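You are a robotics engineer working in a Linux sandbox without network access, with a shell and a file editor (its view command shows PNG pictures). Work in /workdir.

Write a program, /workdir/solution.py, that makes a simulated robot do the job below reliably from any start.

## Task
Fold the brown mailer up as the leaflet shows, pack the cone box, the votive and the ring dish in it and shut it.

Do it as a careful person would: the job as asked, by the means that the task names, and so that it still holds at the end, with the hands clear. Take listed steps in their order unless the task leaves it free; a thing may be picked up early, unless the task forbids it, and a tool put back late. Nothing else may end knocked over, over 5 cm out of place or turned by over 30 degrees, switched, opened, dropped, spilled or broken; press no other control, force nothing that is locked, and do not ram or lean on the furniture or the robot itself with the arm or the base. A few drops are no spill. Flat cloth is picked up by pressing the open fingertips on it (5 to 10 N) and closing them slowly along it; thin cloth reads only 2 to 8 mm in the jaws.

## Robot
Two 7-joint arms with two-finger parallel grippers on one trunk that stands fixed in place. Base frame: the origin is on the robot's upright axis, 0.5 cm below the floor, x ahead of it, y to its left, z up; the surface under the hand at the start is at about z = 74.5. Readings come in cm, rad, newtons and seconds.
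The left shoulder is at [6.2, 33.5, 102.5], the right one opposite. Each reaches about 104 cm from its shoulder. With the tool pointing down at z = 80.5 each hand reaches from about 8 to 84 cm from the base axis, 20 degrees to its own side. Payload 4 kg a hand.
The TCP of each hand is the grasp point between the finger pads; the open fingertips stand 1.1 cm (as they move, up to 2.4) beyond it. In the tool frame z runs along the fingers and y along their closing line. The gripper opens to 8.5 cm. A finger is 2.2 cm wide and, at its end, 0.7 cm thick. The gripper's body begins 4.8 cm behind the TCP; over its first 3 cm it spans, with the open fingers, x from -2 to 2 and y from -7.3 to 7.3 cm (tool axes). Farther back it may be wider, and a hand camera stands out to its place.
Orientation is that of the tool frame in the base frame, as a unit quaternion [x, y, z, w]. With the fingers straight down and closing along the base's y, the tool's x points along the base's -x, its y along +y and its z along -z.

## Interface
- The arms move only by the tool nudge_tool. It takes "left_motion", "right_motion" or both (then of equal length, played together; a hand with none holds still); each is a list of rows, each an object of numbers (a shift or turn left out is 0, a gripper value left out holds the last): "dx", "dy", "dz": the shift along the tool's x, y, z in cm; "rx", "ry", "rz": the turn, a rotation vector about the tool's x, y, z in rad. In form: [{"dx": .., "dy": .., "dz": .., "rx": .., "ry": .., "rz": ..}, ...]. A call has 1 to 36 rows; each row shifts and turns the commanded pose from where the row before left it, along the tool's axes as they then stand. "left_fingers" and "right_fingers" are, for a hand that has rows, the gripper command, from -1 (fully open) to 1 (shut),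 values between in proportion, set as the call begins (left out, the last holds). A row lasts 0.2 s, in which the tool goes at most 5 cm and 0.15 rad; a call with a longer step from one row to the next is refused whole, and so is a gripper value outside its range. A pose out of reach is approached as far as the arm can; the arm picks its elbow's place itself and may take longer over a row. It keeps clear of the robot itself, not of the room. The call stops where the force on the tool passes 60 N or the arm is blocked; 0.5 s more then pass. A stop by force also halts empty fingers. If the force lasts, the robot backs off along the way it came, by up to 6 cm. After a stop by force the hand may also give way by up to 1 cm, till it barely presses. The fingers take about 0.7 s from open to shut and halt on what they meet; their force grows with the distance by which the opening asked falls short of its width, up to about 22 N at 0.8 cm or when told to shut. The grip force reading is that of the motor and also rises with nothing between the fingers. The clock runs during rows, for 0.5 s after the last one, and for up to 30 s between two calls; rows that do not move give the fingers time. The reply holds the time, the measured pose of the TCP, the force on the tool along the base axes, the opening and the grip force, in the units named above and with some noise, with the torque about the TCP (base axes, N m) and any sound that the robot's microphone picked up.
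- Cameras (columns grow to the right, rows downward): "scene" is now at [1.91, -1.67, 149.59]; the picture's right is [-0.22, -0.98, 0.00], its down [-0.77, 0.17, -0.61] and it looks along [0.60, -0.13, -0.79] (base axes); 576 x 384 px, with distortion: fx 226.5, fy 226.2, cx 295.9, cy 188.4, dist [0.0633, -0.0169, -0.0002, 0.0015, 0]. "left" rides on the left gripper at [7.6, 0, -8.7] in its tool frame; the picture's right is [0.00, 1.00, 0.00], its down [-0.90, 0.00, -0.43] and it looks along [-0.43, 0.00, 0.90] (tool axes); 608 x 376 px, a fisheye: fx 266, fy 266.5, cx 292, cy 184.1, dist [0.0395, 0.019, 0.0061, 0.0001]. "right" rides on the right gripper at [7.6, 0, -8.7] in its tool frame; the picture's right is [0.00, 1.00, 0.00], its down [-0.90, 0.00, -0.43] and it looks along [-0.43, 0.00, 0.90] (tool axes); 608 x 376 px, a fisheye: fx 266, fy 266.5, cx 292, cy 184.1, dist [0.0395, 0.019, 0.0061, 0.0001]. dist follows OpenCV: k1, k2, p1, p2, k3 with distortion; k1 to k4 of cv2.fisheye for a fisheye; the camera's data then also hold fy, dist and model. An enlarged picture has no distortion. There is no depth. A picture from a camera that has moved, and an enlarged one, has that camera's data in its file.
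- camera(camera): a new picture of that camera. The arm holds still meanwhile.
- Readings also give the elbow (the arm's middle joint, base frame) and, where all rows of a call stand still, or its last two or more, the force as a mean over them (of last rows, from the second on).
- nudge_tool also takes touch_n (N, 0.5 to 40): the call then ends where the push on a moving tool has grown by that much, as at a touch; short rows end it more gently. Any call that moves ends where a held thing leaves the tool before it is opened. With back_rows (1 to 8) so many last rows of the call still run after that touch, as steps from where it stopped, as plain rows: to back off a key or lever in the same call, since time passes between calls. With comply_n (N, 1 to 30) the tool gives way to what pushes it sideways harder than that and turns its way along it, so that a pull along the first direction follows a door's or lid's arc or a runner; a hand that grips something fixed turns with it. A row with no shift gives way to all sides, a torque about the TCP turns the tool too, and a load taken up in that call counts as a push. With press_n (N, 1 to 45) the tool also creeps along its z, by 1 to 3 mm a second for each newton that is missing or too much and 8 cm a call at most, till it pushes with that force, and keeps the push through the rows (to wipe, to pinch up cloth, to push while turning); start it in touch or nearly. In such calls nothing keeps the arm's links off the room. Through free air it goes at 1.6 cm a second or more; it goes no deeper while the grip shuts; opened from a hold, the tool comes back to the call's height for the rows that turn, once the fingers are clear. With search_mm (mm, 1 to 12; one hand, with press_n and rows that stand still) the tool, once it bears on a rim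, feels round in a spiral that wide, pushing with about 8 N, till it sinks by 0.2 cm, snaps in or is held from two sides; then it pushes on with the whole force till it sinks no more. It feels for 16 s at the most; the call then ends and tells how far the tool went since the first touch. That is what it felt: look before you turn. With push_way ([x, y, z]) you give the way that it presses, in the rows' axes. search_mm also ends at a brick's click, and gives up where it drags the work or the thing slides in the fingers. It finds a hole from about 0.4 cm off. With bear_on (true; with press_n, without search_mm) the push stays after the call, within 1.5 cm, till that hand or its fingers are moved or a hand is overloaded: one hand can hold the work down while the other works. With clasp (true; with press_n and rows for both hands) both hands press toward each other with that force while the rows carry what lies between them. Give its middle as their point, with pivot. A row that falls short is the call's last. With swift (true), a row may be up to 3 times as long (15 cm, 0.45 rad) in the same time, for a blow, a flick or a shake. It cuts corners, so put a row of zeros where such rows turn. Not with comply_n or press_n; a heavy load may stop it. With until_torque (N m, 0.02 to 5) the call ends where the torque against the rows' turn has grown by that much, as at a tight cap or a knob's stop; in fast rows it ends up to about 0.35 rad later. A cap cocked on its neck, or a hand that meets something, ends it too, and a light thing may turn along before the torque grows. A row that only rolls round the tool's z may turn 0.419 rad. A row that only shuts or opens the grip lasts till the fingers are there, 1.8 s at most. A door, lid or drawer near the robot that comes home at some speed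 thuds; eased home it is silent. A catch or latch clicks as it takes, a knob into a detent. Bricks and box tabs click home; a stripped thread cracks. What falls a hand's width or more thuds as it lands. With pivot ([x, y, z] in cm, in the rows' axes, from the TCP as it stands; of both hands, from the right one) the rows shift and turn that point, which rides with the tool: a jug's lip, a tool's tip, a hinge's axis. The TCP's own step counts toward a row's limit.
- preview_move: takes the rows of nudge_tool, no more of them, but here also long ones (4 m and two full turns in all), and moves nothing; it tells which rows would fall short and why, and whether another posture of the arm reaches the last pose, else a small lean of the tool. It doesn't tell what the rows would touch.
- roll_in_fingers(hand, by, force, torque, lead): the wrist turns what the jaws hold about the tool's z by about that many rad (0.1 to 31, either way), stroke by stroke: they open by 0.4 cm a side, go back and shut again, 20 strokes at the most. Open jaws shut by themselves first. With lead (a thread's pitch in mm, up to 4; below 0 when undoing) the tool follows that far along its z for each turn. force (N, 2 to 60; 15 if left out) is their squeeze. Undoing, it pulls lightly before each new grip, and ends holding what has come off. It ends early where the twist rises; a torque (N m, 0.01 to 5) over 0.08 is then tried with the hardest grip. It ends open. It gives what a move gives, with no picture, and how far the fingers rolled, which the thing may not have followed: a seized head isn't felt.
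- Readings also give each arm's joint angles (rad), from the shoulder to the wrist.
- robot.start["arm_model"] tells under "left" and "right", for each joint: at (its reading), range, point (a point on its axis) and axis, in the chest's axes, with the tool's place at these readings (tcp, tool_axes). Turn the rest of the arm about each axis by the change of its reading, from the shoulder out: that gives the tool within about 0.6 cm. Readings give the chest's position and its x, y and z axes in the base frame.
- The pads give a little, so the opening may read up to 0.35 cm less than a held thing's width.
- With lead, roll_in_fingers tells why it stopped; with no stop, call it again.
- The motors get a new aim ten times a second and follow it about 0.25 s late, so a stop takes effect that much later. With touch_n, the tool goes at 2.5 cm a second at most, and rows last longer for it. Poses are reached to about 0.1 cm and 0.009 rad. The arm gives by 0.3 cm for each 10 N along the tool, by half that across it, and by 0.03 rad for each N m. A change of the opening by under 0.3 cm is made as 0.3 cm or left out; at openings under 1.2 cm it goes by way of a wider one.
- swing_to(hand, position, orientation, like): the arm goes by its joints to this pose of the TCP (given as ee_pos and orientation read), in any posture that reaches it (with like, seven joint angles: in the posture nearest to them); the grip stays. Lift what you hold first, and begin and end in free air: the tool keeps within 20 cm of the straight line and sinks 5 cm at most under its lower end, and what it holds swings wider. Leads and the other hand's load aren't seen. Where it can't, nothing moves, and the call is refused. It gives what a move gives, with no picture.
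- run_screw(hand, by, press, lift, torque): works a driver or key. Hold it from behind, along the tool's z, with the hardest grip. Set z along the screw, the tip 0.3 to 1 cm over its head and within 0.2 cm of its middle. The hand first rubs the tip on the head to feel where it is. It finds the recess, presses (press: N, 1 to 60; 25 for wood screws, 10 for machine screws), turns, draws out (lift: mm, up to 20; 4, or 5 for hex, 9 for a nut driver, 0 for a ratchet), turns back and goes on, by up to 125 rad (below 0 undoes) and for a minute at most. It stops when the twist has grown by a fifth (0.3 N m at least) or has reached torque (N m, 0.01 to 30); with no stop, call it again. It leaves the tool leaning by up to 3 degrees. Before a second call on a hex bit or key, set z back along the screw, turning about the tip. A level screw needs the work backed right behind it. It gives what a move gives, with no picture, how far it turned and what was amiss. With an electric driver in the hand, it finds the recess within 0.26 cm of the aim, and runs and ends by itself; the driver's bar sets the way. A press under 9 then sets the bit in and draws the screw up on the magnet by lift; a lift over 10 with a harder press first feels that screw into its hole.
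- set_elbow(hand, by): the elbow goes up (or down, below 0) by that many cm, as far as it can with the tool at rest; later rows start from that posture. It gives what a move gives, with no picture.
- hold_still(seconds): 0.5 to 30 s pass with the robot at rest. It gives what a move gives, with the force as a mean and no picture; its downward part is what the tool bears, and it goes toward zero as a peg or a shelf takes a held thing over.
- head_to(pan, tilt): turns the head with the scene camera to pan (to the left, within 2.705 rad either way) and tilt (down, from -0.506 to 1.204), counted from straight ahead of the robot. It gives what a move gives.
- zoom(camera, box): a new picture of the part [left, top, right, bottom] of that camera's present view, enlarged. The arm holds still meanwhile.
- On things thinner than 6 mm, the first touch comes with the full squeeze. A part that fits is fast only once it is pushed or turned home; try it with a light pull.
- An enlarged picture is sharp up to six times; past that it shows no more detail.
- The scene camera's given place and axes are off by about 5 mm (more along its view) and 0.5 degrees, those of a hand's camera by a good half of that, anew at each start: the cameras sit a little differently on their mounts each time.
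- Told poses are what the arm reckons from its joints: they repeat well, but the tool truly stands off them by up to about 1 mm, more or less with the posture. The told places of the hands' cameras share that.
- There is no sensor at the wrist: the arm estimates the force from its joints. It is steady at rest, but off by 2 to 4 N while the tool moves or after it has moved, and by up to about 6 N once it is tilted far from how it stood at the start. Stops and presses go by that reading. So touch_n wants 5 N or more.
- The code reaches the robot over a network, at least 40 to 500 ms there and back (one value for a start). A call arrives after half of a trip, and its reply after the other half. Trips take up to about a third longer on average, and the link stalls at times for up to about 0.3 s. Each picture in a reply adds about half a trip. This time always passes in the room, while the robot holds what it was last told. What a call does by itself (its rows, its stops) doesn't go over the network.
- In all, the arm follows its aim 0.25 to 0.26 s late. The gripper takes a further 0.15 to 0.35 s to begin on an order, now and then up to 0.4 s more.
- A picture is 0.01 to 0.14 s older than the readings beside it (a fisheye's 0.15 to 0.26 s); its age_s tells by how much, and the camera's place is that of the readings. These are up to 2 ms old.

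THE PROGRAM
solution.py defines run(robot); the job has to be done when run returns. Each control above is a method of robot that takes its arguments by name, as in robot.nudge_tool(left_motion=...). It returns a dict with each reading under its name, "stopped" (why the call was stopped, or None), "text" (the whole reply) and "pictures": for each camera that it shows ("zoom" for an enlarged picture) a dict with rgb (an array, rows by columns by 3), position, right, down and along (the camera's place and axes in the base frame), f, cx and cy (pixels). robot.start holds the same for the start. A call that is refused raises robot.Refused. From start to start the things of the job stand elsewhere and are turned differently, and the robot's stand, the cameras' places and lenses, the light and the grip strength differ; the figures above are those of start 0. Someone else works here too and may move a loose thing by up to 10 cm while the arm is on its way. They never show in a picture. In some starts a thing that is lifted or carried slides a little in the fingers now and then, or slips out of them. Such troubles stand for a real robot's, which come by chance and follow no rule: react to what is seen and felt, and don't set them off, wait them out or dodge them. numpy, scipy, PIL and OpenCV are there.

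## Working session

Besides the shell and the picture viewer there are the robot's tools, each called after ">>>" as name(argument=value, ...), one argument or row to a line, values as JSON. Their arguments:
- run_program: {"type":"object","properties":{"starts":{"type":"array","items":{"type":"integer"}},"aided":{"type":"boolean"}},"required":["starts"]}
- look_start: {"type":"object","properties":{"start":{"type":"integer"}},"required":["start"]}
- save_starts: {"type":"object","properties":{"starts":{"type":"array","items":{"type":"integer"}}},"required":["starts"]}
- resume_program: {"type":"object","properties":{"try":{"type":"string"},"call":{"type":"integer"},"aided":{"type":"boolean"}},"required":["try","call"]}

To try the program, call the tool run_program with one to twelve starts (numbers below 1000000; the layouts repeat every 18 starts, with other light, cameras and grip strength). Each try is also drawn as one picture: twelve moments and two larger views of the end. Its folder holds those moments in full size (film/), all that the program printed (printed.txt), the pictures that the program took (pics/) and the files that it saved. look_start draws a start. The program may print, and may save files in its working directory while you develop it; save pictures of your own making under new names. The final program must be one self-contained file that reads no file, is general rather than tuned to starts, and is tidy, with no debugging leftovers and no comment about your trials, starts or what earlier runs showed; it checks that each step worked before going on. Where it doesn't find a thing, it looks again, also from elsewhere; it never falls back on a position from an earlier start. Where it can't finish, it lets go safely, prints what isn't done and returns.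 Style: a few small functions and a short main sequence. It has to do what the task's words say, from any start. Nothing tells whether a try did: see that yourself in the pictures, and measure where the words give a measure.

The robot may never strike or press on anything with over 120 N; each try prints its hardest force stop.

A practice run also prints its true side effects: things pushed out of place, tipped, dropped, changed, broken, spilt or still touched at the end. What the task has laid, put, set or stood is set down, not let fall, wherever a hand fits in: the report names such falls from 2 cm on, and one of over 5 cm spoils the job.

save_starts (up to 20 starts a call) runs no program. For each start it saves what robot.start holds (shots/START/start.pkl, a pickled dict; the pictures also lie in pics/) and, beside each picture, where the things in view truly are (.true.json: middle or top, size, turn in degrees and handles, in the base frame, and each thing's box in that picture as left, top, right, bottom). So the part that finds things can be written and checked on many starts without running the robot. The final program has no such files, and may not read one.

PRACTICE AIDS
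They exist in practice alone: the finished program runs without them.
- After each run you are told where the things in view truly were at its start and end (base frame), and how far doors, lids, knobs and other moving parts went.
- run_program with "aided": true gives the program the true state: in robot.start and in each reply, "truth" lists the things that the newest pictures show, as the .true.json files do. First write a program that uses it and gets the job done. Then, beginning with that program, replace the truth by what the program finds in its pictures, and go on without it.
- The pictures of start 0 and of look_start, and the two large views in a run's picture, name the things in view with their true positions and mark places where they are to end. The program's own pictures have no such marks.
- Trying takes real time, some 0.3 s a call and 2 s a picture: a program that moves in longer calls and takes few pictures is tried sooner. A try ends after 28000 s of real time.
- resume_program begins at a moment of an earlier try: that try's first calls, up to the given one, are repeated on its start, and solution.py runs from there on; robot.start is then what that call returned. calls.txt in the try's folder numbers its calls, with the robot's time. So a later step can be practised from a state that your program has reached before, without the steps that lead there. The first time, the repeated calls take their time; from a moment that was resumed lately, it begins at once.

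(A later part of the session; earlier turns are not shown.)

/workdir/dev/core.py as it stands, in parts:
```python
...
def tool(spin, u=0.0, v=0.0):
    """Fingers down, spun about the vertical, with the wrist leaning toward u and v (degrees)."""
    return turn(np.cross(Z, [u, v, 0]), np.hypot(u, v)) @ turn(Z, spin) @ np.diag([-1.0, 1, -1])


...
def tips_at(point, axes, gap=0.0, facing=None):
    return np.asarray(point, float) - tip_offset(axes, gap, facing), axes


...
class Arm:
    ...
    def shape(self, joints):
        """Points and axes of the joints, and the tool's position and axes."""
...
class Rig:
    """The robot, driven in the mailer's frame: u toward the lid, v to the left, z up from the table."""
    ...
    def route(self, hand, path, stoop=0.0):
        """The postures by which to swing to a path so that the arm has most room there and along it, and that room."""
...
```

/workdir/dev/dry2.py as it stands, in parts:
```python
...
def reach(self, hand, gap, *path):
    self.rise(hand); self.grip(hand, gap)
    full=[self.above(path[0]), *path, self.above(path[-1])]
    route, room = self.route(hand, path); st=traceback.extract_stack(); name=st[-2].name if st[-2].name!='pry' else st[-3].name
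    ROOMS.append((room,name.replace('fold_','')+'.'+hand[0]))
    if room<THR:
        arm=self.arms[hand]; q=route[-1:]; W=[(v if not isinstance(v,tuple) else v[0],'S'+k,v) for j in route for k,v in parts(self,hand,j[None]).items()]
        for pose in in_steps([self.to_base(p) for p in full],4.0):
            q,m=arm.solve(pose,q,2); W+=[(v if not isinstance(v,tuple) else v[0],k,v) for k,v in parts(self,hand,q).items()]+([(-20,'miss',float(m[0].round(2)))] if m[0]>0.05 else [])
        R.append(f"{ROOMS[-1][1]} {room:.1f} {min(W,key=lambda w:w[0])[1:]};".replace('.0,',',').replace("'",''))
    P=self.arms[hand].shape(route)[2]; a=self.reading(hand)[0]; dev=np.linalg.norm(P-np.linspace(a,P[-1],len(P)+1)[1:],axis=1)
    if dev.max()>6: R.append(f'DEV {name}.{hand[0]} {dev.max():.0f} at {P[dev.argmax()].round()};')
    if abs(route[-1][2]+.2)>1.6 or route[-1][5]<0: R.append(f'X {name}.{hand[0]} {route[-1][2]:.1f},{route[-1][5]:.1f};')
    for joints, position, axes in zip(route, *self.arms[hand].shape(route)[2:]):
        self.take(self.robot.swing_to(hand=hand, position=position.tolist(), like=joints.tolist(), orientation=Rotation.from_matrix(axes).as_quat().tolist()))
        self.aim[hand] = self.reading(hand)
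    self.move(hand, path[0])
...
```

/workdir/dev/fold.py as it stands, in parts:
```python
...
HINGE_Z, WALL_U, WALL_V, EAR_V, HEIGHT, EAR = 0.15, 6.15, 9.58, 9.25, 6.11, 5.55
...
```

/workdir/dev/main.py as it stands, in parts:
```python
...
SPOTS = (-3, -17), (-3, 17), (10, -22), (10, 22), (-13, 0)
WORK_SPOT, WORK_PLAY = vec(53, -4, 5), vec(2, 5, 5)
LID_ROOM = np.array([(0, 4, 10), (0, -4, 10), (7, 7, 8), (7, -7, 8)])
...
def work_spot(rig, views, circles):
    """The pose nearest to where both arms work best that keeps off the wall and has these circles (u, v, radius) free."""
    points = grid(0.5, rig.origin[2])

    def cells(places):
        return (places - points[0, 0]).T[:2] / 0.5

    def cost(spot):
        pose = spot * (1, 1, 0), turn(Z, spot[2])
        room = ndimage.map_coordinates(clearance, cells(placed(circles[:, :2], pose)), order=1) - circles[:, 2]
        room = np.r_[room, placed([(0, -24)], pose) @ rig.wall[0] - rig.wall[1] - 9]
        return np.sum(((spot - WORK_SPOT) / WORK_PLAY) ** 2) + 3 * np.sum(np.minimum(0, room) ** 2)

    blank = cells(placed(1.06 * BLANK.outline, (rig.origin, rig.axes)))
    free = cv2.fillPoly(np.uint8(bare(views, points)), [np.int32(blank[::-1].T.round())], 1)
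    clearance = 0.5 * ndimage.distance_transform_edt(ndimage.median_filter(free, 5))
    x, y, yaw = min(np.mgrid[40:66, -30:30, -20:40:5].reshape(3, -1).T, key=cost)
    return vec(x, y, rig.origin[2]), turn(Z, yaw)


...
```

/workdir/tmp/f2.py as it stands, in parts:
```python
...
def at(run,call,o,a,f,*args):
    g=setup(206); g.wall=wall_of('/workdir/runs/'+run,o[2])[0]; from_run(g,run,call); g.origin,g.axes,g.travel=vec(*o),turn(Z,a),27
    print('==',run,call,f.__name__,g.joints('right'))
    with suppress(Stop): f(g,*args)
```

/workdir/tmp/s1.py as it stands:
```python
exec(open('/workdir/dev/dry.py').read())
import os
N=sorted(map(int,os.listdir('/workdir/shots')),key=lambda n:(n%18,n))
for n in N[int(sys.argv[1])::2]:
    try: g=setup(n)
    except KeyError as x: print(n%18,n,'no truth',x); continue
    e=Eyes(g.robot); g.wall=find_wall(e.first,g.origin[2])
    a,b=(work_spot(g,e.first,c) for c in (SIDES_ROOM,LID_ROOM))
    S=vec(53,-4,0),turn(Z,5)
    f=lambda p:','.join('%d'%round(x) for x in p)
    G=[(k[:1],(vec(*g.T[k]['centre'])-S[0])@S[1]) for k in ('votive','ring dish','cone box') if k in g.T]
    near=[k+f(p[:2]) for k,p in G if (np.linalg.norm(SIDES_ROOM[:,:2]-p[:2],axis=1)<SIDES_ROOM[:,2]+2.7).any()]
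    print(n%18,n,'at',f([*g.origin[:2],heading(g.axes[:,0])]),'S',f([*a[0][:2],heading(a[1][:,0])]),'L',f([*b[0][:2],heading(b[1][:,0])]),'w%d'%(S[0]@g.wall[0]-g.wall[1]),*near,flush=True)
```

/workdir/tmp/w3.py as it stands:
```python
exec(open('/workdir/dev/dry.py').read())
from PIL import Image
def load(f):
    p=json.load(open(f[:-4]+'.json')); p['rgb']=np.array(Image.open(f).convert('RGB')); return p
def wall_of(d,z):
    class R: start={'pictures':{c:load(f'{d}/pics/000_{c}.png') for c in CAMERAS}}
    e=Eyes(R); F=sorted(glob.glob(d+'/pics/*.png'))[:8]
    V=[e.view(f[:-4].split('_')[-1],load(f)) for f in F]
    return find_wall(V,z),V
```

```bash
cd /workdir; cat > tmp/f4.py <<'EOF'
exec(open('/workdir/tmp/f2.py').read())
def reach(self,hand,gap,*path):
    r,room=self.route(hand,path); print('  room %.1f'%room, r[-1], 'tcp', self.arms[hand].shape(r)[2].round().tolist()); raise Stop
Rig.reach=reach
def setup2(g,hand): g.reach(hand, 0, tips_at((-9.5, -6, 5), tool(180), 0, X))
o=(46.2,-10,74.2)
at('100_start224',212,o,-8,fold_front_ear,'right')
at('100_start224',221,o,-8,setup2,'right')
at('100_start224',228,o,-8,crease_side,'right')
at('100_start224',243,o,-8,roll_side,'right')
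at('100_start224',285,o,-8,lambda g: g.reach('right',3,*[tips_at((-2.2,-EAR_V,z),tool(180,u=-14)) for z in (5,1.3)]))
at('100_start206',266,(46.6,-9.8,73.4),-12,roll_side,'right')
at('100_start242',371,(48,-11.2,74),-3,park,'right')
EOF
python3 tmp/f4.py; grep -A1 "   room" runs/100_start206/log.txt | grep -v "^--" | cut -c1-70 | tail -10; sed -n 222,245p runs/100_start206/log.txt | cut -c1-150
```

```text
== 100_start224 212 fold_front_ear [[-0.35  0.05 -0.2   1.81 -0.22  1.15  1.67]]
  room 0.0 [ 2.01  0.46  2.05  1.98  2.73 -1.27  0.02] tcp [[58.0, -47.0, 108.0], [69.0, -33.0, 115.0], [58.0, -14.0, 108.0], [34.0, -20.0, 104.0]]
== 100_start224 221 setup2 [[ 1.12 -0.05  0.9   1.97  3.05 -0.97 -0.29]]
  room 1.0 [ 0.41  0.11 -0.18  1.78  0.02  1.25 -0.73] tcp [[54.0, -7.0, 117.0], [63.0, -13.0, 124.0], [57.0, -21.0, 113.0], [35.0, -14.0, 104.0]]
== 100_start224 228 crease_side [[ 1.5   0.97  2.12  1.8   2.32 -1.87 -2.67]]
  room 1.2 [-0.11  0.16 -0.2   1.72  0.03  1.26  1.34] tcp [[64.0, -17.0, 104.0], [77.0, -33.0, 108.0], [65.0, -45.0, 104.0], [42.0, -31.0, 104.0]]
== 100_start224 243 roll_side [[ 1.19  0.49  1.6   1.75  2.64 -1.42 -1.2 ]]
  room -0.1 [ 0.09 -0.05 -0.03  1.98  0.08  0.96 -0.3 ] tcp [[63.0, -22.0, 108.0], [70.0, -32.0, 117.0], [61.0, -40.0, 112.0], [41.0, -30.0, 104.0]]
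== 100_start224 285 <lambda> [[ 1.6   0.73  1.96  1.89  2.39 -1.33 -2.8 ]]
  room 2.7 [-0.31  0.14 -0.9   1.83  0.31  1.05 -0.84] tcp [[62.0, -14.0, 103.0], [70.0, -19.0, 103.0], [63.0, -23.0, 103.0], [42.0, -19.0, 104.0]]
== 100_start206 266 roll_side [[ 1.22  0.51  1.64  1.79  2.63 -1.41 -1.26]]
  room -1.2 [-1.04 -0.08 -1.11  1.99 -0.    0.94 -0.28] tcp [[62.0, -25.0, 104.0], [69.0, -36.0, 114.0], [59.0, -42.0, 112.0], [40.0, -30.0, 103.0]]
== 100_start242 371 park [[ 0.03  0.25 -0.68  1.71 -2.8  -1.08  2.27]]
  room 3.1 [-0.43 -0.03 -0.2   1.9  -0.26  1.18  1.84] tcp [[64.0, -19.0, 116.0], [67.0, -18.0, 124.0], [58.0, -19.0, 116.0], [39.0, -33.0, 105.0]]
   room 0.9 2 [-0.1  -0.03 -0.64  1.95  0.08  1.12  2.37] 
232 fold_front_ear S r[-5.4,-16.8,28.0]w0.00/23 F[-2,0,1]
   room -0.6 3 [-0.98  0.17 -1.69  1.94  0.3   1.15  2.12] STOOP
234 fold_front_ear S r[-10.7,-11.8,26.9]w0.00/23 F[-0,0,-1]
   room -2.9 4 [ 1.35  1.21  2.35  1.81  2.21 -2.16 -2.54] 
243 fold_front_ear S r[-5.9,-11.2,26.8]w0.00/24 F[0,1,1]
   room 0.6 1 [ 1.19  0.52  1.68  1.8   2.62 -1.42 -1.19] 
252 pry S r[-1.0,-21.1,26.9]w0.00/23 F[0,0,0]
   room -3.7 2 [ 1.31  0.88  2.22  2.04  2.28 -1.52 -2.32] 
Trouble: the right arm has no room for its next move run/fold_sides/lo
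  slide by [13.86  2.8   0.  ] 17.437296267248296
204 slide  l[13.5,11.9,0.6]w0.29/23 F[-0,1,2] lbe=112 row=0 M=11.5,4.0,0.2y4t0
205 slide P l[2.5,8.6,0.6]w0.29/24 F[-9,8,30] bw=91 M=-1.8,1.8,0.2y-13t0
   room 5.7 2 [-0.01  0.28 -0.05  1.53 -0.11  1.33  1.57] 
206 park S r[-10.5,-18.2,29.0]w0.00/24 F[-1,1,2]
207 park S r[0.0,-17.0,29.1]w0.00/24 F[-0,0,1]
208 park  r[0.0,-17.0,29.0]w0.00/24 F[-1,1,1]
  slide by [ 2.17 -1.27  0.  ] 13.41687439666473
211 slide  l[2.9,7.0,0.6]w0.32/24 F[-2,2,4] bw=90 lbe=122 M=0.5,-0.2,0.2y2t0
212 slide P l[2.5,7.8,0.6]w0.29/23 F[-9,9,30] bw=91 M=-1.5,1.5,0.2y-11t0
   room 6.2 1 [ 0.06  0.28  0.05  1.53 -0.14  1.33  1.59] 
213 park S r[0.0,-17.0,29.0]w0.00/23 F[-1,-0,1] M=-1.5,1.2,0.2y-11t0
214 park  r[0.0,-16.9,28.9]w0.00/24 F[-2,1,2]
  slide by [ 1.67 -1.07  0.  ] 10.871208493047737
217 slide  l[3.1,6.5,0.6]w0.32/24 F[-0,2,7] bw=90 lbe=128 M=0.8,-0.5,0.2y5t0
218 slide P l[2.8,7.1,0.6]w0.29/23 F[-8,8,31] bw=91 lbe=129 l=-2 M=-1.0,0.8,0.2y-6t0
   room 6.7 1 [ 0.05  0.28  0.05  1.53 -0.14  1.33  1.59] 
219 park S r[0.0,-16.9,29.0]w0.00/23 F[-1,1,0]
220 park  r[0.0,-17.0,29.0]w0.00/24 F[1,-0,0]
223 slide  l[2.4,8.4,0.7]w0.29/24 F[3,-1,4] bw=89 lbe=104 l=-1 M=-0.8,0.5,0.2y-6t0
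224 slide P l[2.4,8.4,0.6]w0.32/24 F[-9,8,30] bw=91
   room 3.4 1 [-0.23  0.2  -0.08  1.65 -0.2   1.3   1.67] 
225 park S r[0.0,-22.1,29.0]w0.00/24 F[-1,0,0]
226 park  r[0.1,-21.9,29.0]w0.00/23 F[-1,0,1]
```

```bash
cd /workdir; export OMP_NUM_THREADS=1; sed -i 's/vec(53, -4, 5), vec(2, 5, 5)/vec(53, -4, 5), vec(1.5, 5, 4)/' dev/main.py; (python3 tmp/s1.py 0 > tmp/s_b0 & python3 tmp/s1.py 1 > tmp/s_b1; wait); python3 - <<'EOF'
import collections
def rd(p):
    D={}
    for i in (0,1):
        for l in open(f'/workdir/tmp/{p}{i}'):
            w=l.split()
            if 'S' in w: D[int(w[1])]=(w[3],w[5],w[7])
    return D
A,B=rd('s_new'),rd('s_b'); C=collections.defaultdict(list)
for n in sorted(A):
    if A[n]!=B[n]: C[n%18].append(f'{n}: S {A[n][1]}>{B[n][1]}'+(f' L {A[n][2]}>{B[n][2]}' if A[n][2]!=B[n][2] else ''))
for k in sorted(C): print(k,' | '.join(C[k]))
EOF
```

```text
0 36: S 54,-8,5>53,-9,5
1 1: S 47,-9,5>48,-9,5 L 47,-9,5>48,-9,5
6 42: S 48,-12,0>48,-12,0 L 54,-12,5>53,-13,5 | 60: S 49,-12,-5>49,-11,0 | 204: S 48,-12,-5>51,-12,10 L 54,-12,5>53,-13,5
8 44: S 47,-10,-5>48,-10,0 | 62: S 48,-11,-5>48,-11,0 | 80: S 47,-10,-5>49,-11,-5 | 98: S 48,-11,0>48,-11,0 L 51,-13,5>52,-13,5 | 116: S 46,-10,-5>48,-11,0 L 51,-13,5>52,-12,5
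10 10: S 56,12,15>55,13,15 L 56,10,5>55,11,5 | 28: S 56,11,15>56,14,10 L 56,10,5>55,11,5 | 46: S 55,12,15>56,13,10 | 64: S 56,12,15>56,15,10 L 56,10,5>55,12,5 | 208: S 56,12,15>56,15,10 L 56,10,5>55,12,5
16 16: S 53,-16,5>53,-16,5 L 54,-13,5>53,-13,5 | 34: S 53,-16,5>53,-16,5 L 54,-13,5>53,-13,5 | 52: S 53,-16,5>53,-16,5 L 54,-13,5>53,-13,5
```

```bash
cd /workdir; export OMP_NUM_THREADS=1; sed -i 's/vec(1.5, 5, 4)/vec(1.5, 4.5, 4.5)/' dev/main.py; cat > tmp/s2.py <<'EOF'
import collections
def rd(p):
    D={}
    for i in (0,1):
        for l in open(f'/workdir/tmp/{p}{i}'):
            w=l.split()
            if 'S' in w: D[int(w[1])]=(w[3],w[5],w[7])
    return D
A,B=rd('s_new'),rd('s_b'); C=collections.defaultdict(list)
for n in sorted(A):
    if A[n]!=B[n]: C[n%18].append(f'{n}: S {A[n][1]}>{B[n][1]}'+(f' L {A[n][2]}>{B[n][2]}' if A[n][2]!=B[n][2] else ''))
for k in sorted(C): print(k,' | '.join(C[k]))
EOF
(python3 tmp/s1.py 0 > tmp/s_b0 & python3 tmp/s1.py 1 > tmp/s_b1; wait); python3 tmp/s2.py; sed -i 's/if dev.max()>6/if dev.max()>14/; s/if abs(route\[-1\]\[2\]+.2)>1.6 or route/if route/' dev/dry2.py;  (python3 tmp/d7.py 10 28 46 64 208 206 204 80 98 1 > tmp/o0 2>&1 & python3 tmp/d7.py 6 42 60 8 26 44 62 116 134 > tmp/o1 2>&1; wait); cat tmp/o0 tmp/o1 | sed 's/\. / /g; s/\.\]/]/g; s/\[ */[/g; s/  */ /g' | cut -c1-330
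```

```text
0 36: S 54,-8,5>53,-9,5
1 1: S 47,-9,5>48,-9,5 L 47,-9,5>48,-9,5
6 6: S 48,-12,0>49,-13,-5 | 24: S 48,-12,0>49,-13,-5 | 42: S 48,-12,0>49,-13,-5 | 204: S 48,-12,-5>51,-12,10
8 44: S 47,-10,-5>48,-10,0 | 62: S 48,-11,-5>49,-11,-5 | 80: S 47,-10,-5>49,-11,-5 | 98: S 48,-11,0>48,-11,0 L 51,-13,5>52,-13,5 | 116: S 46,-10,-5>48,-11,0 L 51,-13,5>52,-12,5
10 10: S 56,12,15>55,13,15 L 56,10,5>55,11,5 | 28: S 56,11,15>56,11,15 L 56,10,5>55,11,5 | 46: S 55,12,15>55,11,15 | 208: S 56,12,15>55,13,15
16 16: S 53,-16,5>53,-16,5 L 54,-13,5>53,-13,5 | 34: S 53,-16,5>53,-16,5 L 54,-13,5>53,-13,5 | 52: S 53,-16,5>53,-16,5 L 54,-13,5>53,-13,5
10 [55 20] > [55 11] 5 S[55 13]15 
28 [55 20] > [55 11] 5 S[56 11]15 worst -0.1 fold_sides/lock_side/roll_side.r ('mast', (-0.1, 2.0))
46 [55 20] > [55 10] 5 S[55 11]15 
64 [55 20] > [56 10] 5 S[56 12]15 roll_side.r 0.0 (mast, (0, 2.0)); wing.r 0.0 (Swall, (0.1, 7.0)); worst -0.3 fold_sides/lock_side/roll_side.r ('mast', (-0.3, 2.0))
208 [55 20] > [56 10] 5 S[55 13]15 wing.r -0.0 (wall, (-0, 7.0)); worst -0.0 fold_lid/fold/fold_wing.r ('wall', (-0.0, 7.0))
206 [33 -9] > [52 -12] 5 S[48 -10]0 
204 [40 -19] > [54 -12] 5 S[51 -12]10 worst -0.4 job/fold_back_wall/park.r ('play', -0.4)
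80 [33 -9] > [53 -12] 5 S[49 -11]-5 roll_side.r -0.0 (other, (-0, 3, 5.0)); 
98 [33 -9] > [52 -13] 5 S[48 -11]0 
1 [36 -20] > [48 -9] 5 S[48 -9]5 
6 [40 -19] > [53 -13] 5 S[49 -13]-5 [ring r [13 -25] y21 l10 STAGE [-3 -17]] worst -0.5 job/fold_back_wall/park.r ('play', -0.5)
42 [40 -19] > [54 -12] 5 S[49 -13]-5 [ring r [13 -25] y21 l10 STAGE [-3 -17]] worst -0.5 job/fold_back_wall/park.r ('play', -0.5)
60 [40 -19] > [54 -12] 5 S[49 -12]-5 [ring r [13 -26] y21 l10 STAGE [-3 -17]] 
8 [33 -9] > [52 -13] 5 S[48 -11]0 
26 [33 -9] > [52 -13] 5 S[48 -11]0 
44 [33 -9] > [52 -13] 5 S[48 -10]0 
62 [33 -9] > [52 -12] 5 S[49 -11]-5 
116 [33 -9] > [52 -12] 5 S[48 -11]0 
134 [33 -9] > [52 -12] 5 S[48 -10]0 
```

```bash
cd /workdir; sed -i 's/np.mgrid\[40:66, -30:30, -20:40:5\]/np.mgrid[40:66, -30:30, 0:40:5]/' dev/main.py; grep -n "mgrid" dev/main.py; dev/final; cp solution.py tmp/final_101.py; dev/b t7
```

```text
68:    x, y, yaw = min(np.mgrid[40:66, -30:30, 0:40:5].reshape(3, -1).T, key=cost)
 1108  6502 51283 solution.py
356:    logs = np.log(cv2.GaussianBlur(np.float32(picture["rgb"]), (0, 0), 0.9) + 4)
```

>>> run_program(
  starts=[206,224,242,260,278,258,276,262,235,229,231],
  aided=true,
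)

```text
start 206: the program ran to its end; ended at 1285 s after 564 calls; force stops 0; side effects: none; picture: runs/101_start206/film.png
truly, at the start (base frame, cm): brown mailer middle [33.3, -9.2, 73.6], turned -106.0 degrees; cone box middle [54.7, -34.8, 74.4], turned -14.0 degrees; brown mailer inside top [33.7, -9.3, 73.7], turned -106.0 degrees; votive middle [56.6, 5.5, 74.5], turned -136.0 degrees; ring dish middle [45.1, -40.0, 74.3], turned -51.0 degrees; brown mailer left outer wall middle [36.9, 3.0, 73.6], turned to 0.0 degrees (shut 90.0, open 0.0); brown mailer left wall top middle [37.8, 6.2, 73.6], turned to 0.0 degrees (shut 90.0, open 0.0); brown mailer left back ear middle [45.4, -0.3, 73.6], turned to 0.0 degrees (shut 90.0, open 0.0); brown mailer left inner wall middle [38.8, 9.4, 73.6], turned to 0.0 degrees (shut 90.0, open 0.0); brown mailer left front ear middle [28.0, 4.9, 73.6], turned to -0.0 degrees (shut 90.0, open 0.0); brown mailer back wall middle [42.1, -11.8, 73.6], turned to -0.0 degrees (shut 90.0, open 0.0); brown mailer front wall middle [24.5, -6.6, 73.6], turned to 0.0 degrees (shut 90.0, open 0.0); brown mailer left lid wing middle [53.9, -4.1, 73.6], turned to 0.0 degrees (shut 90.0, open 0.0); drain pin middle [38.7, 21.3, 76.2], turned -90.0 degrees; drain pin middle [33.9, 21.3, 76.2], turned -90.0 degrees; drain pin middle [43.5, 21.3, 76.2], turned -90.0 degrees
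truly, at the end (base frame, cm): brown mailer right wall top middle [53.2, -22.5, 79.7], turned to 84.7 degrees (shut 90.0, open 0.0); brown mailer right outer wall middle [53.2, -22.8, 76.7], turned to 89.6 degrees (shut 90.0, open 0.0); brown mailer right lid wing middle [53.1, -21.6, 77.2], turned to 92.5 degrees (shut 90.0, open 0.0); brown mailer right inner wall middle [53.2, -22.1, 76.8], turned to 94.6 degrees (shut 90.0, open 0.0); brown mailer lid middle [52.4, -13.2, 79.5], turned to 90.9 degrees (shut 90.0, open 0.0); brown mailer tuck flap middle [46.5, -13.8, 76.5], turned to 88.7 degrees (shut 90.0, open 0.0); brown mailer front wall middle [46.2, -13.8, 76.6], turned to 89.1 degrees (shut 90.0, open 0.0); brown mailer back wall middle [58.5, -12.7, 76.7], turned to 91.3 degrees (shut 90.0, open 0.0); brown mailer left wall top middle [51.6, -4.0, 79.7], turned to 91.0 degrees (shut 90.0, open 0.0); brown mailer left lid wing middle [51.7, -4.9, 77.2], turned to 90.9 degrees (shut 90.0, open 0.0); brown mailer left inner wall middle [51.6, -4.4, 76.7], turned to 88.3 degrees (shut 90.0, open 0.0); brown mailer left outer wall middle [51.6, -3.7, 76.7], turned to 89.6 degrees (shut 90.0, open 0.0); drain pin middle [43.5, 21.3, 76.2], turned -90.0 degrees; thumb nut middle [53.2, 21.8, 74.3], turned 90.0 degrees; drain pin middle [38.7, 21.3, 76.2], turned -90.0 degrees; mailer leaflet middle [76.1, -12.7, 86.7], turned -88.0 degrees
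truly, parts that move: brown mailer left outer wall turns from 90 (shut) to 0 (open) degrees: 0 at the start, 0 to 90.4 on the way, 89.6 at the end; brown mailer left wall top turns from 90 (shut) to 0 (open) degrees: 0 at the start, 0 to 92.4 on the way, 91 at the end; brown mailer left back ear turns from 90 (shut) to 0 (open) degrees: 0 at the start, 0 to 157.8 on the way, 89.5 at the end; brown mailer left inner wall turns from 90 (shut) to 0 (open) degrees: 0 at the start, 0 to 107.2 on the way, 88.3 at the end; brown mailer left front ear turns from 90 (shut) to 0 (open) degrees: -0 at the start, -4.2 to 148.7 on the way, 89.5 at the end; brown mailer back wall turns from 90 (shut) to 0 (open) degrees: -0 at the start, -0 to 92.2 on the way, 91.3 at the end; brown mailer front wall turns from 90 (shut) to 0 (open) degrees: 0 at the start, 0 to 136.7 on the way, 89.1 at the end; brown mailer left lid wing turns from 90 (shut) to 0 (open) degrees: 0 at the start, 0 to 154.6 on the way, 90.9 at the end
The mailer is folded, packed and shut.

start 224: the program ran to its end; ended at 1327 s after 576 calls; force stops 0; side effects: none; picture: runs/101_start224/film.png
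truly, at the start (base frame, cm): brown mailer middle [33.3, -9.2, 74.4], turned -106.0 degrees; cone box middle [54.7, -34.8, 75.2], turned -14.0 degrees; brown mailer inside top [33.7, -9.3, 74.5], turned -106.0 degrees; votive middle [56.6, 5.5, 75.3], turned -136.0 degrees; ring dish middle [45.1, -40.0, 75.1], turned -51.0 degrees; brown mailer right lid wing middle [47.9, -24.7, 74.4], turned to 0.0 degrees (shut 90.0, open 0.0); brown mailer right back ear middle [38.6, -23.2, 74.4], turned to 0.0 degrees (shut 90.0, open 0.0); brown mailer right inner wall middle [27.8, -27.7, 74.4], turned to 0.0 degrees (shut 90.0, open 0.0); brown mailer left wall top middle [37.8, 6.2, 74.4], turned to 0.0 degrees (shut 90.0, open 0.0); brown mailer left outer wall middle [36.9, 3.0, 74.4], turned to 0.0 degrees (shut 90.0, open 0.0); brown mailer left inner wall middle [38.8, 9.4, 74.4], turned to 0.0 degrees (shut 90.0, open 0.0); brown mailer right wall top middle [28.8, -24.6, 74.4], turned to 0.0 degrees (shut 90.0, open 0.0); brown mailer left front ear middle [28.0, 4.9, 74.4], turned to -0.0 degrees (shut 90.0, open 0.0); brown mailer left back ear middle [45.4, -0.3, 74.4], turned to 0.0 degrees (shut 90.0, open 0.0); drain pin middle [38.7, 21.3, 77.0], turned -90.0 degrees; drain pin middle [33.9, 21.3, 77.0], turned -90.0 degrees
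truly, at the end (base frame, cm): brown mailer right wall top middle [52.6, -22.4, 80.5], turned to 88.4 degrees (shut 90.0, open 0.0); brown mailer right outer wall middle [52.7, -22.7, 77.5], turned to 89.5 degrees (shut 90.0, open 0.0); brown mailer right lid wing middle [52.6, -21.4, 78.0], turned to 94.1 degrees (shut 90.0, open 0.0); brown mailer right inner wall middle [52.6, -22.0, 77.5], turned to 90.9 degrees (shut 90.0, open 0.0); brown mailer lid middle [52.0, -13.2, 80.3], turned to 90.9 degrees (shut 90.0, open 0.0); brown mailer front wall middle [45.8, -13.6, 77.4], turned to 89.1 degrees (shut 90.0, open 0.0); brown mailer tuck flap middle [46.1, -13.6, 77.3], turned to 88.7 degrees (shut 90.0, open 0.0); brown mailer back wall middle [58.0, -12.7, 77.5], turned to 91.3 degrees (shut 90.0, open 0.0); brown mailer left wall top middle [51.3, -3.9, 80.5], turned to 90.3 degrees (shut 90.0, open 0.0); brown mailer left lid wing middle [51.3, -4.8, 78.0], turned to 91.3 degrees (shut 90.0, open 0.0); brown mailer left inner wall middle [51.3, -4.3, 77.5], turned to 89.1 degrees (shut 90.0, open 0.0); brown mailer left outer wall middle [51.3, -3.6, 77.5], turned to 89.5 degrees (shut 90.0, open 0.0); drain pin middle [43.5, 21.3, 77.0], turned -90.0 degrees; thumb nut middle [53.2, 21.8, 75.1], turned 90.0 degrees; drain pin middle [38.7, 21.3, 77.0], turned -90.0 degrees; mailer leaflet middle [76.1, -12.7, 87.5], turned -88.0 degrees
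truly, parts that move: brown mailer right lid wing turns from 90 (shut) to 0 (open) degrees: 0 at the start, -1.5 to 160.6 on the way, 94.1 at the end; brown mailer right back ear turns from 90 (shut) to 0 (open) degrees: 0 at the start, 0 to 155.5 on the way, 89.5 at the end; brown mailer right inner wall turns from 90 (shut) to 0 (open) degrees: 0 at the start, 0 to 120.1 on the way, 90.9 at the end; brown mailer left wall top turns from 90 (shut) to 0 (open) degrees: 0 at the start, 0 to 98.2 on the way, 90.3 at the end; brown mailer left outer wall turns from 90 (shut) to 0 (open) degrees: 0 at the start, 0 to 90.4 on the way, 89.5 at the end; brown mailer left inner wall turns from 90 (shut) to 0 (open) degrees: 0 at the start, 0 to 106.6 on the way, 89.1 at the end; brown mailer right wall top turns from 90 (shut) to 0 (open) degrees: 0 at the start, 0 to 93.2 on the way, 88.4 at the end; brown mailer left front ear turns from 90 (shut) to 0 (open) degrees: -0 at the start, -5.2 to 149.2 on the way, 89.5 at the end
The mailer is folded, packed and shut.

start 242: the program ran to its end; ended at 1271 s after 566 calls; force stops 0; side effects: none; picture: runs/101_start242/film.png
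truly, at the start (base frame, cm): brown mailer middle [33.3, -9.2, 74.2], turned -106.0 degrees; cone box middle [54.7, -34.8, 75.0], turned -14.0 degrees; brown mailer inside top [33.7, -9.3, 74.3], turned -106.0 degrees; votive middle [56.6, 5.5, 75.1], turned -136.0 degrees; ring dish middle [45.1, -40.0, 74.9], turned -51.0 degrees; brown mailer left outer wall middle [36.9, 3.0, 74.2], turned to 0.0 degrees (shut 90.0, open 0.0); brown mailer left wall top middle [37.8, 6.2, 74.2], turned to 0.0 degrees (shut 90.0, open 0.0); brown mailer right lid wing middle [47.9, -24.6, 74.2], turned to 0.0 degrees (shut 90.0, open 0.0); brown mailer left back ear middle [45.4, -0.2, 74.2], turned to 0.0 degrees (shut 90.0, open 0.0); brown mailer left inner wall middle [38.8, 9.4, 74.2], turned to 0.0 degrees (shut 90.0, open 0.0); brown mailer left front ear middle [28.0, 4.9, 74.2], turned to -0.0 degrees (shut 90.0, open 0.0); brown mailer back wall middle [42.1, -11.8, 74.2], turned to -0.0 degrees (shut 90.0, open 0.0); brown mailer right back ear middle [38.6, -23.2, 74.2], turned to 0.0 degrees (shut 90.0, open 0.0); brown mailer front wall middle [24.5, -6.6, 74.2], turned to 0.0 degrees (shut 90.0, open 0.0); brown mailer left lid wing middle [53.9, -4.1, 74.2], turned to 0.0 degrees (shut 90.0, open 0.0); drain pin middle [38.7, 21.3, 76.8], turned -90.0 degrees
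truly, at the end (base frame, cm): brown mailer right wall top middle [53.2, -21.3, 80.3], turned to 85.9 degrees (shut 90.0, open 0.0); brown mailer right outer wall middle [53.2, -21.6, 77.3], turned to 89.6 degrees (shut 90.0, open 0.0); brown mailer right lid wing middle [53.1, -20.4, 77.8], turned to 92.1 degrees (shut 90.0, open 0.0); brown mailer right inner wall middle [53.1, -20.9, 77.3], turned to 93.4 degrees (shut 90.0, open 0.0); brown mailer lid middle [52.4, -12.0, 80.1], turned to 90.9 degrees (shut 90.0, open 0.0); brown mailer tuck flap middle [46.5, -12.5, 77.1], turned to 88.7 degrees (shut 90.0, open 0.0); brown mailer front wall middle [46.2, -12.6, 77.2], turned to 89.1 degrees (shut 90.0, open 0.0); brown mailer back wall middle [58.4, -11.5, 77.3], turned to 91.3 degrees (shut 90.0, open 0.0); brown mailer left wall top middle [51.6, -2.8, 80.3], turned to 92.0 degrees (shut 90.0, open 0.0); brown mailer left lid wing middle [51.7, -3.8, 77.8], turned to 93.9 degrees (shut 90.0, open 0.0); brown mailer left inner wall middle [51.6, -3.2, 77.3], turned to 87.4 degrees (shut 90.0, open 0.0); brown mailer left outer wall middle [51.6, -2.5, 77.3], turned to 89.6 degrees (shut 90.0, open 0.0); drain pin middle [43.5, 21.3, 76.8], turned -90.0 degrees; thumb nut middle [53.2, 21.8, 74.9], turned 90.0 degrees; drain pin middle [38.7, 21.3, 76.8], turned -90.0 degrees; mailer leaflet middle [76.1, -12.7, 87.3], turned -88.0 degrees
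truly, parts that move: brown mailer left outer wall turns from 90 (shut) to 0 (open) degrees: 0 at the start, 0 to 90.4 on the way, 89.6 at the end; brown mailer left wall top turns from 90 (shut) to 0 (open) degrees: 0 at the start, 0 to 93.3 on the way, 92 at the end; brown mailer right lid wing turns from 90 (shut) to 0 (open) degrees: 0 at the start, -1.5 to 157 on the way, 92.1 at the end; brown mailer left back ear turns from 90 (shut) to 0 (open) degrees: 0 at the start, 0 to 157.4 on the way, 89.5 at the end; brown mailer left inner wall turns from 90 (shut) to 0 (open) degrees: 0 at the start, 0 to 105 on the way, 87.4 at the end; brown mailer left front ear turns from 90 (shut) to 0 (open) degrees: -0 at the start, -4.9 to 149.4 on the way, 89.5 at the end; brown mailer back wall turns from 90 (shut) to 0 (open) degrees: -0 at the start, -0.1 to 92.2 on the way, 91.3 at the end; brown mailer right back ear turns from 90 (shut) to 0 (open) degrees: 0 at the start, 0 to 156.3 on the way, 89.5 at the end
The mailer is folded, packed and shut.

start 260: the program ran to its end; ended at 1380 s after 603 calls; force stops 0; side effects: none; picture: runs/101_start260/film.png
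truly, at the start (base frame, cm): brown mailer middle [33.3, -9.2, 73.4], turned -106.0 degrees; cone box middle [54.7, -34.8, 74.2], turned -14.0 degrees; brown mailer inside top [33.7, -9.3, 73.5], turned -106.0 degrees; votive middle [56.6, 5.5, 74.3], turned -136.0 degrees; ring dish middle [45.1, -40.0, 74.1], turned -51.0 degrees; brown mailer left outer wall middle [36.9, 3.0, 73.4], turned to 0.0 degrees (shut 90.0, open 0.0); brown mailer left wall top middle [37.8, 6.2, 73.4], turned to 0.0 degrees (shut 90.0, open 0.0); brown mailer left back ear middle [45.4, -0.3, 73.4], turned to 0.0 degrees (shut 90.0, open 0.0); brown mailer left inner wall middle [38.8, 9.4, 73.4], turned to 0.0 degrees (shut 90.0, open 0.0); brown mailer left front ear middle [28.0, 4.9, 73.4], turned to -0.0 degrees (shut 90.0, open 0.0); brown mailer back wall middle [42.1, -11.8, 73.4], turned to -0.0 degrees (shut 90.0, open 0.0); brown mailer right inner wall middle [27.8, -27.7, 73.4], turned to 0.0 degrees (shut 90.0, open 0.0); brown mailer front wall middle [24.5, -6.6, 73.4], turned to 0.0 degrees (shut 90.0, open 0.0); brown mailer right back ear middle [38.6, -23.2, 73.4], turned to 0.0 degrees (shut 90.0, open 0.0); drain pin middle [38.7, 21.3, 76.0], turned -90.0 degrees; brown mailer right wall top middle [28.8, -24.6, 73.4], turned to 0.0 degrees (shut 90.0, open 0.0)
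truly, at the end (base frame, cm): brown mailer right wall top middle [52.5, -21.3, 79.5], turned to 88.8 degrees (shut 90.0, open 0.0); brown mailer right outer wall middle [52.5, -21.6, 76.4], turned to 89.5 degrees (shut 90.0, open 0.0); brown mailer right lid wing middle [52.4, -20.4, 77.0], turned to 91.4 degrees (shut 90.0, open 0.0); brown mailer right inner wall middle [52.5, -20.9, 76.5], turned to 90.6 degrees (shut 90.0, open 0.0); brown mailer lid middle [51.8, -12.0, 79.2], turned to 91.0 degrees (shut 90.0, open 0.0); brown mailer front wall middle [45.6, -12.5, 76.4], turned to 89.1 degrees (shut 90.0, open 0.0); brown mailer tuck flap middle [45.9, -12.5, 76.3], turned to 88.6 degrees (shut 90.0, open 0.0); brown mailer back wall middle [57.9, -11.5, 76.4], turned to 91.3 degrees (shut 90.0, open 0.0); brown mailer left wall top middle [51.1, -2.8, 79.5], turned to 82.3 degrees (shut 90.0, open 0.0); brown mailer left lid wing middle [51.1, -3.6, 77.0], turned to 90.8 degrees (shut 90.0, open 0.0); brown mailer left inner wall middle [51.1, -3.2, 76.6], turned to 97.0 degrees (shut 90.0, open 0.0); brown mailer left outer wall middle [51.0, -2.4, 76.4], turned to 89.6 degrees (shut 90.0, open 0.0); drain pin middle [43.5, 21.3, 76.0], turned -90.0 degrees; thumb nut middle [53.2, 21.8, 74.1], turned 90.0 degrees; drain pin middle [38.7, 21.3, 76.0], turned -90.0 degrees; mailer leaflet middle [76.1, -12.7, 86.5], turned -88.0 degrees
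truly, parts that move: brown mailer left outer wall turns from 90 (shut) to 0 (open) degrees: 0 at the start, 0 to 90.4 on the way, 89.6 at the end; brown mailer left wall top turns from 90 (shut) to 0 (open) degrees: 0 at the start, 0 to 83.7 on the way, 82.3 at the end; brown mailer left back ear turns from 90 (shut) to 0 (open) degrees: 0 at the start, 0 to 158.1 on the way, 89.5 at the end; brown mailer left inner wall turns from 90 (shut) to 0 (open) degrees: 0 at the start, 0 to 121.1 on the way, 97 at the end; brown mailer left front ear turns from 90 (shut) to 0 (open) degrees: -0 at the start, -4.4 to 150.6 on the way, 89.5 at the end; brown mailer back wall turns from 90 (shut) to 0 (open) degrees: -0 at the start, -0 to 92.2 on the way, 91.3 at the end; brown mailer right inner wall turns from 90 (shut) to 0 (open) degrees: 0 at the start, 0 to 119.6 on the way, 90.6 at the end; brown mailer front wall turns from 90 (shut) to 0 (open) degrees: 0 at the start, 0 to 136.8 on the way, 89.1 at the end
The mailer is folded, packed and shut.

start 278: the program ran to its end; ended at 1560 s after 611 calls; force stops 0; side effects: none; picture: runs/101_start278/film.png
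truly, at the start (base frame, cm): brown mailer middle [33.3, -9.2, 74.4], turned -106.0 degrees; cone box middle [54.7, -34.8, 75.2], turned -14.0 degrees; brown mailer inside top [33.7, -9.3, 74.5], turned -106.0 degrees; votive middle [56.6, 5.5, 75.3], turned -136.0 degrees; ring dish middle [45.1, -40.0, 75.1], turned -51.0 degrees; brown mailer left back ear middle [45.4, -0.3, 74.4], turned to 0.0 degrees (shut 90.0, open 0.0); brown mailer left inner wall middle [38.8, 9.4, 74.4], turned to 0.0 degrees (shut 90.0, open 0.0); brown mailer left wall top middle [37.8, 6.2, 74.4], turned to 0.0 degrees (shut 90.0, open 0.0); brown mailer left outer wall middle [36.9, 3.0, 74.4], turned to 0.0 degrees (shut 90.0, open 0.0); drain pin middle [43.5, 21.3, 77.0], turned -90.0 degrees; drain pin middle [38.7, 21.3, 77.0], turned -90.0 degrees; brown mailer left lid wing middle [53.9, -4.1, 74.4], turned to 0.0 degrees (shut 90.0, open 0.0); pin block middle [38.7, 21.3, 75.3], turned -90.0 degrees; drain pin middle [33.9, 21.3, 77.0], turned -90.0 degrees; thumb nut middle [53.2, 21.8, 75.1], turned 90.0 degrees; brown mailer left front ear middle [28.0, 4.9, 74.4], turned to -0.0 degrees (shut 90.0, open 0.0)
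truly, at the end (base frame, cm): brown mailer right wall top middle [53.0, -21.2, 80.5], turned to 84.0 degrees (shut 90.0, open 0.0); brown mailer right outer wall middle [53.0, -21.6, 77.4], turned to 89.6 degrees (shut 90.0, open 0.0); brown mailer right lid wing middle [52.9, -20.2, 78.0], turned to 94.3 degrees (shut 90.0, open 0.0); brown mailer right inner wall middle [52.9, -20.8, 77.5], turned to 95.3 degrees (shut 90.0, open 0.0); brown mailer lid middle [52.2, -12.0, 80.2], turned to 91.0 degrees (shut 90.0, open 0.0); brown mailer front wall middle [46.0, -12.5, 77.4], turned to 89.1 degrees (shut 90.0, open 0.0); brown mailer tuck flap middle [46.3, -12.5, 77.3], turned to 88.6 degrees (shut 90.0, open 0.0); brown mailer back wall middle [58.3, -11.5, 77.4], turned to 91.3 degrees (shut 90.0, open 0.0); brown mailer left wall top middle [51.4, -2.7, 80.5], turned to 90.7 degrees (shut 90.0, open 0.0); brown mailer left lid wing middle [51.5, -3.7, 78.0], turned to 94.0 degrees (shut 90.0, open 0.0); brown mailer left inner wall middle [51.5, -3.1, 77.5], turned to 88.6 degrees (shut 90.0, open 0.0); brown mailer left outer wall middle [51.4, -2.4, 77.4], turned to 89.6 degrees (shut 90.0, open 0.0); drain pin middle [43.5, 21.3, 77.0], turned -90.0 degrees; thumb nut middle [53.2, 21.8, 75.1], turned 90.0 degrees; drain pin middle [38.7, 21.3, 77.0], turned -90.0 degrees; mailer leaflet middle [76.1, -12.7, 87.5], turned -88.0 degrees
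truly, parts that move: brown mailer left back ear turns from 90 (shut) to 0 (open) degrees: 0 at the start, 0 to 157.6 on the way, 89.5 at the end; brown mailer left inner wall turns from 90 (shut) to 0 (open) degrees: 0 at the start, 0 to 112.6 on the way, 88.6 at the end; brown mailer left wall top turns from 90 (shut) to 0 (open) degrees: 0 at the start, 0 to 92.1 on the way, 90.7 at the end; brown mailer left outer wall turns from 90 (shut) to 0 (open) degrees: 0 at the start, 0 to 90.4 on the way, 89.6 at the end; brown mailer left lid wing turns from 90 (shut) to 0 (open) degrees: 0 at the start, 0 to 159.3 on the way, 94 at the end; brown mailer left front ear turns from 90 (shut) to 0 (open) degrees: -0 at the start, -5.8 to 150.5 on the way, 89.5 at the end; brown mailer right inner wall turns from 90 (shut) to 0 (open) degrees: 0 at the start, 0 to 117.9 on the way, 95.3 at the end; brown mailer right wall top turns from 90 (shut) to 0 (open) degrees: 0 at the start, 0 to 89.4 on the way, 84 at the end
The mailer is folded, packed and shut.

start 258: the program ran to its end; ended at 1223 s after 545 calls; force stops 0; side effects: none; picture: runs/101_start258/film.png
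truly, at the start (base frame, cm): brown mailer middle [39.6, -19.4, 74.9], turned -88.0 degrees; cone box middle [50.7, -41.0, 75.8], turned 99.0 degrees; brown mailer inside top [40.0, -19.4, 75.1], turned -88.0 degrees; votive middle [56.5, 5.1, 75.9], turned 164.0 degrees; ring dish middle [59.7, -38.9, 75.7], turned 136.0 degrees; brown mailer left inner wall middle [38.9, -0.1, 74.9], turned to 0.0 degrees (shut 90.0, open 0.0); brown mailer left wall top middle [39.1, -3.4, 74.9], turned to 0.0 degrees (shut 90.0, open 0.0); brown mailer left outer wall middle [39.2, -6.8, 74.9], turned to 0.0 degrees (shut 90.0, open 0.0); brown mailer left front ear middle [30.1, -7.7, 74.9], turned to -0.0 degrees (shut 90.0, open 0.0); brown mailer left back ear middle [48.3, -7.1, 74.9], turned to 0.0 degrees (shut 90.0, open 0.0); drain pin middle [39.1, 20.7, 77.6], turned -93.0 degrees; drain pin middle [43.9, 20.5, 77.6], turned -93.0 degrees; drain pin middle [48.7, 20.2, 77.6], turned -93.0 degrees; pin block middle [43.9, 20.5, 75.9], turned -93.0 degrees; brown mailer right inner wall middle [40.3, -38.8, 74.9], turned to 0.0 degrees (shut 90.0, open 0.0); brown mailer right wall top middle [40.2, -35.4, 74.9], turned to 0.0 degrees (shut 90.0, open 0.0)
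truly, at the end (base frame, cm): brown mailer right wall top middle [53.9, -21.5, 81.1], turned to 82.7 degrees (shut 90.0, open 0.0); brown mailer right outer wall middle [53.9, -21.8, 78.0], turned to 89.6 degrees (shut 90.0, open 0.0); brown mailer right lid wing middle [53.8, -20.5, 78.5], turned to 92.6 degrees (shut 90.0, open 0.0); brown mailer right inner wall middle [53.9, -21.1, 78.1], turned to 96.6 degrees (shut 90.0, open 0.0); brown mailer lid middle [53.2, -12.2, 80.8], turned to 90.9 degrees (shut 90.0, open 0.0); brown mailer tuck flap middle [47.3, -12.7, 77.8], turned to 88.7 degrees (shut 90.0, open 0.0); brown mailer front wall middle [47.0, -12.7, 77.9], turned to 89.1 degrees (shut 90.0, open 0.0); brown mailer back wall middle [59.3, -11.8, 78.0], turned to 91.2 degrees (shut 90.0, open 0.0); brown mailer left wall top middle [52.5, -3.0, 81.0], turned to 87.0 degrees (shut 90.0, open 0.0); brown mailer left lid wing middle [52.6, -3.8, 78.5], turned to 90.5 degrees (shut 90.0, open 0.0); brown mailer left inner wall middle [52.5, -3.4, 78.0], turned to 92.3 degrees (shut 90.0, open 0.0); drain pin middle [48.7, 20.2, 77.6], turned -93.0 degrees; brown mailer left outer wall middle [52.5, -2.7, 78.0], turned to 89.6 degrees (shut 90.0, open 0.0); drain pin middle [43.9, 20.5, 77.6], turned -93.0 degrees; thumb nut middle [58.4, 20.3, 75.7], turned 87.0 degrees; pin block middle [43.9, 20.5, 75.9], turned -93.0 degrees
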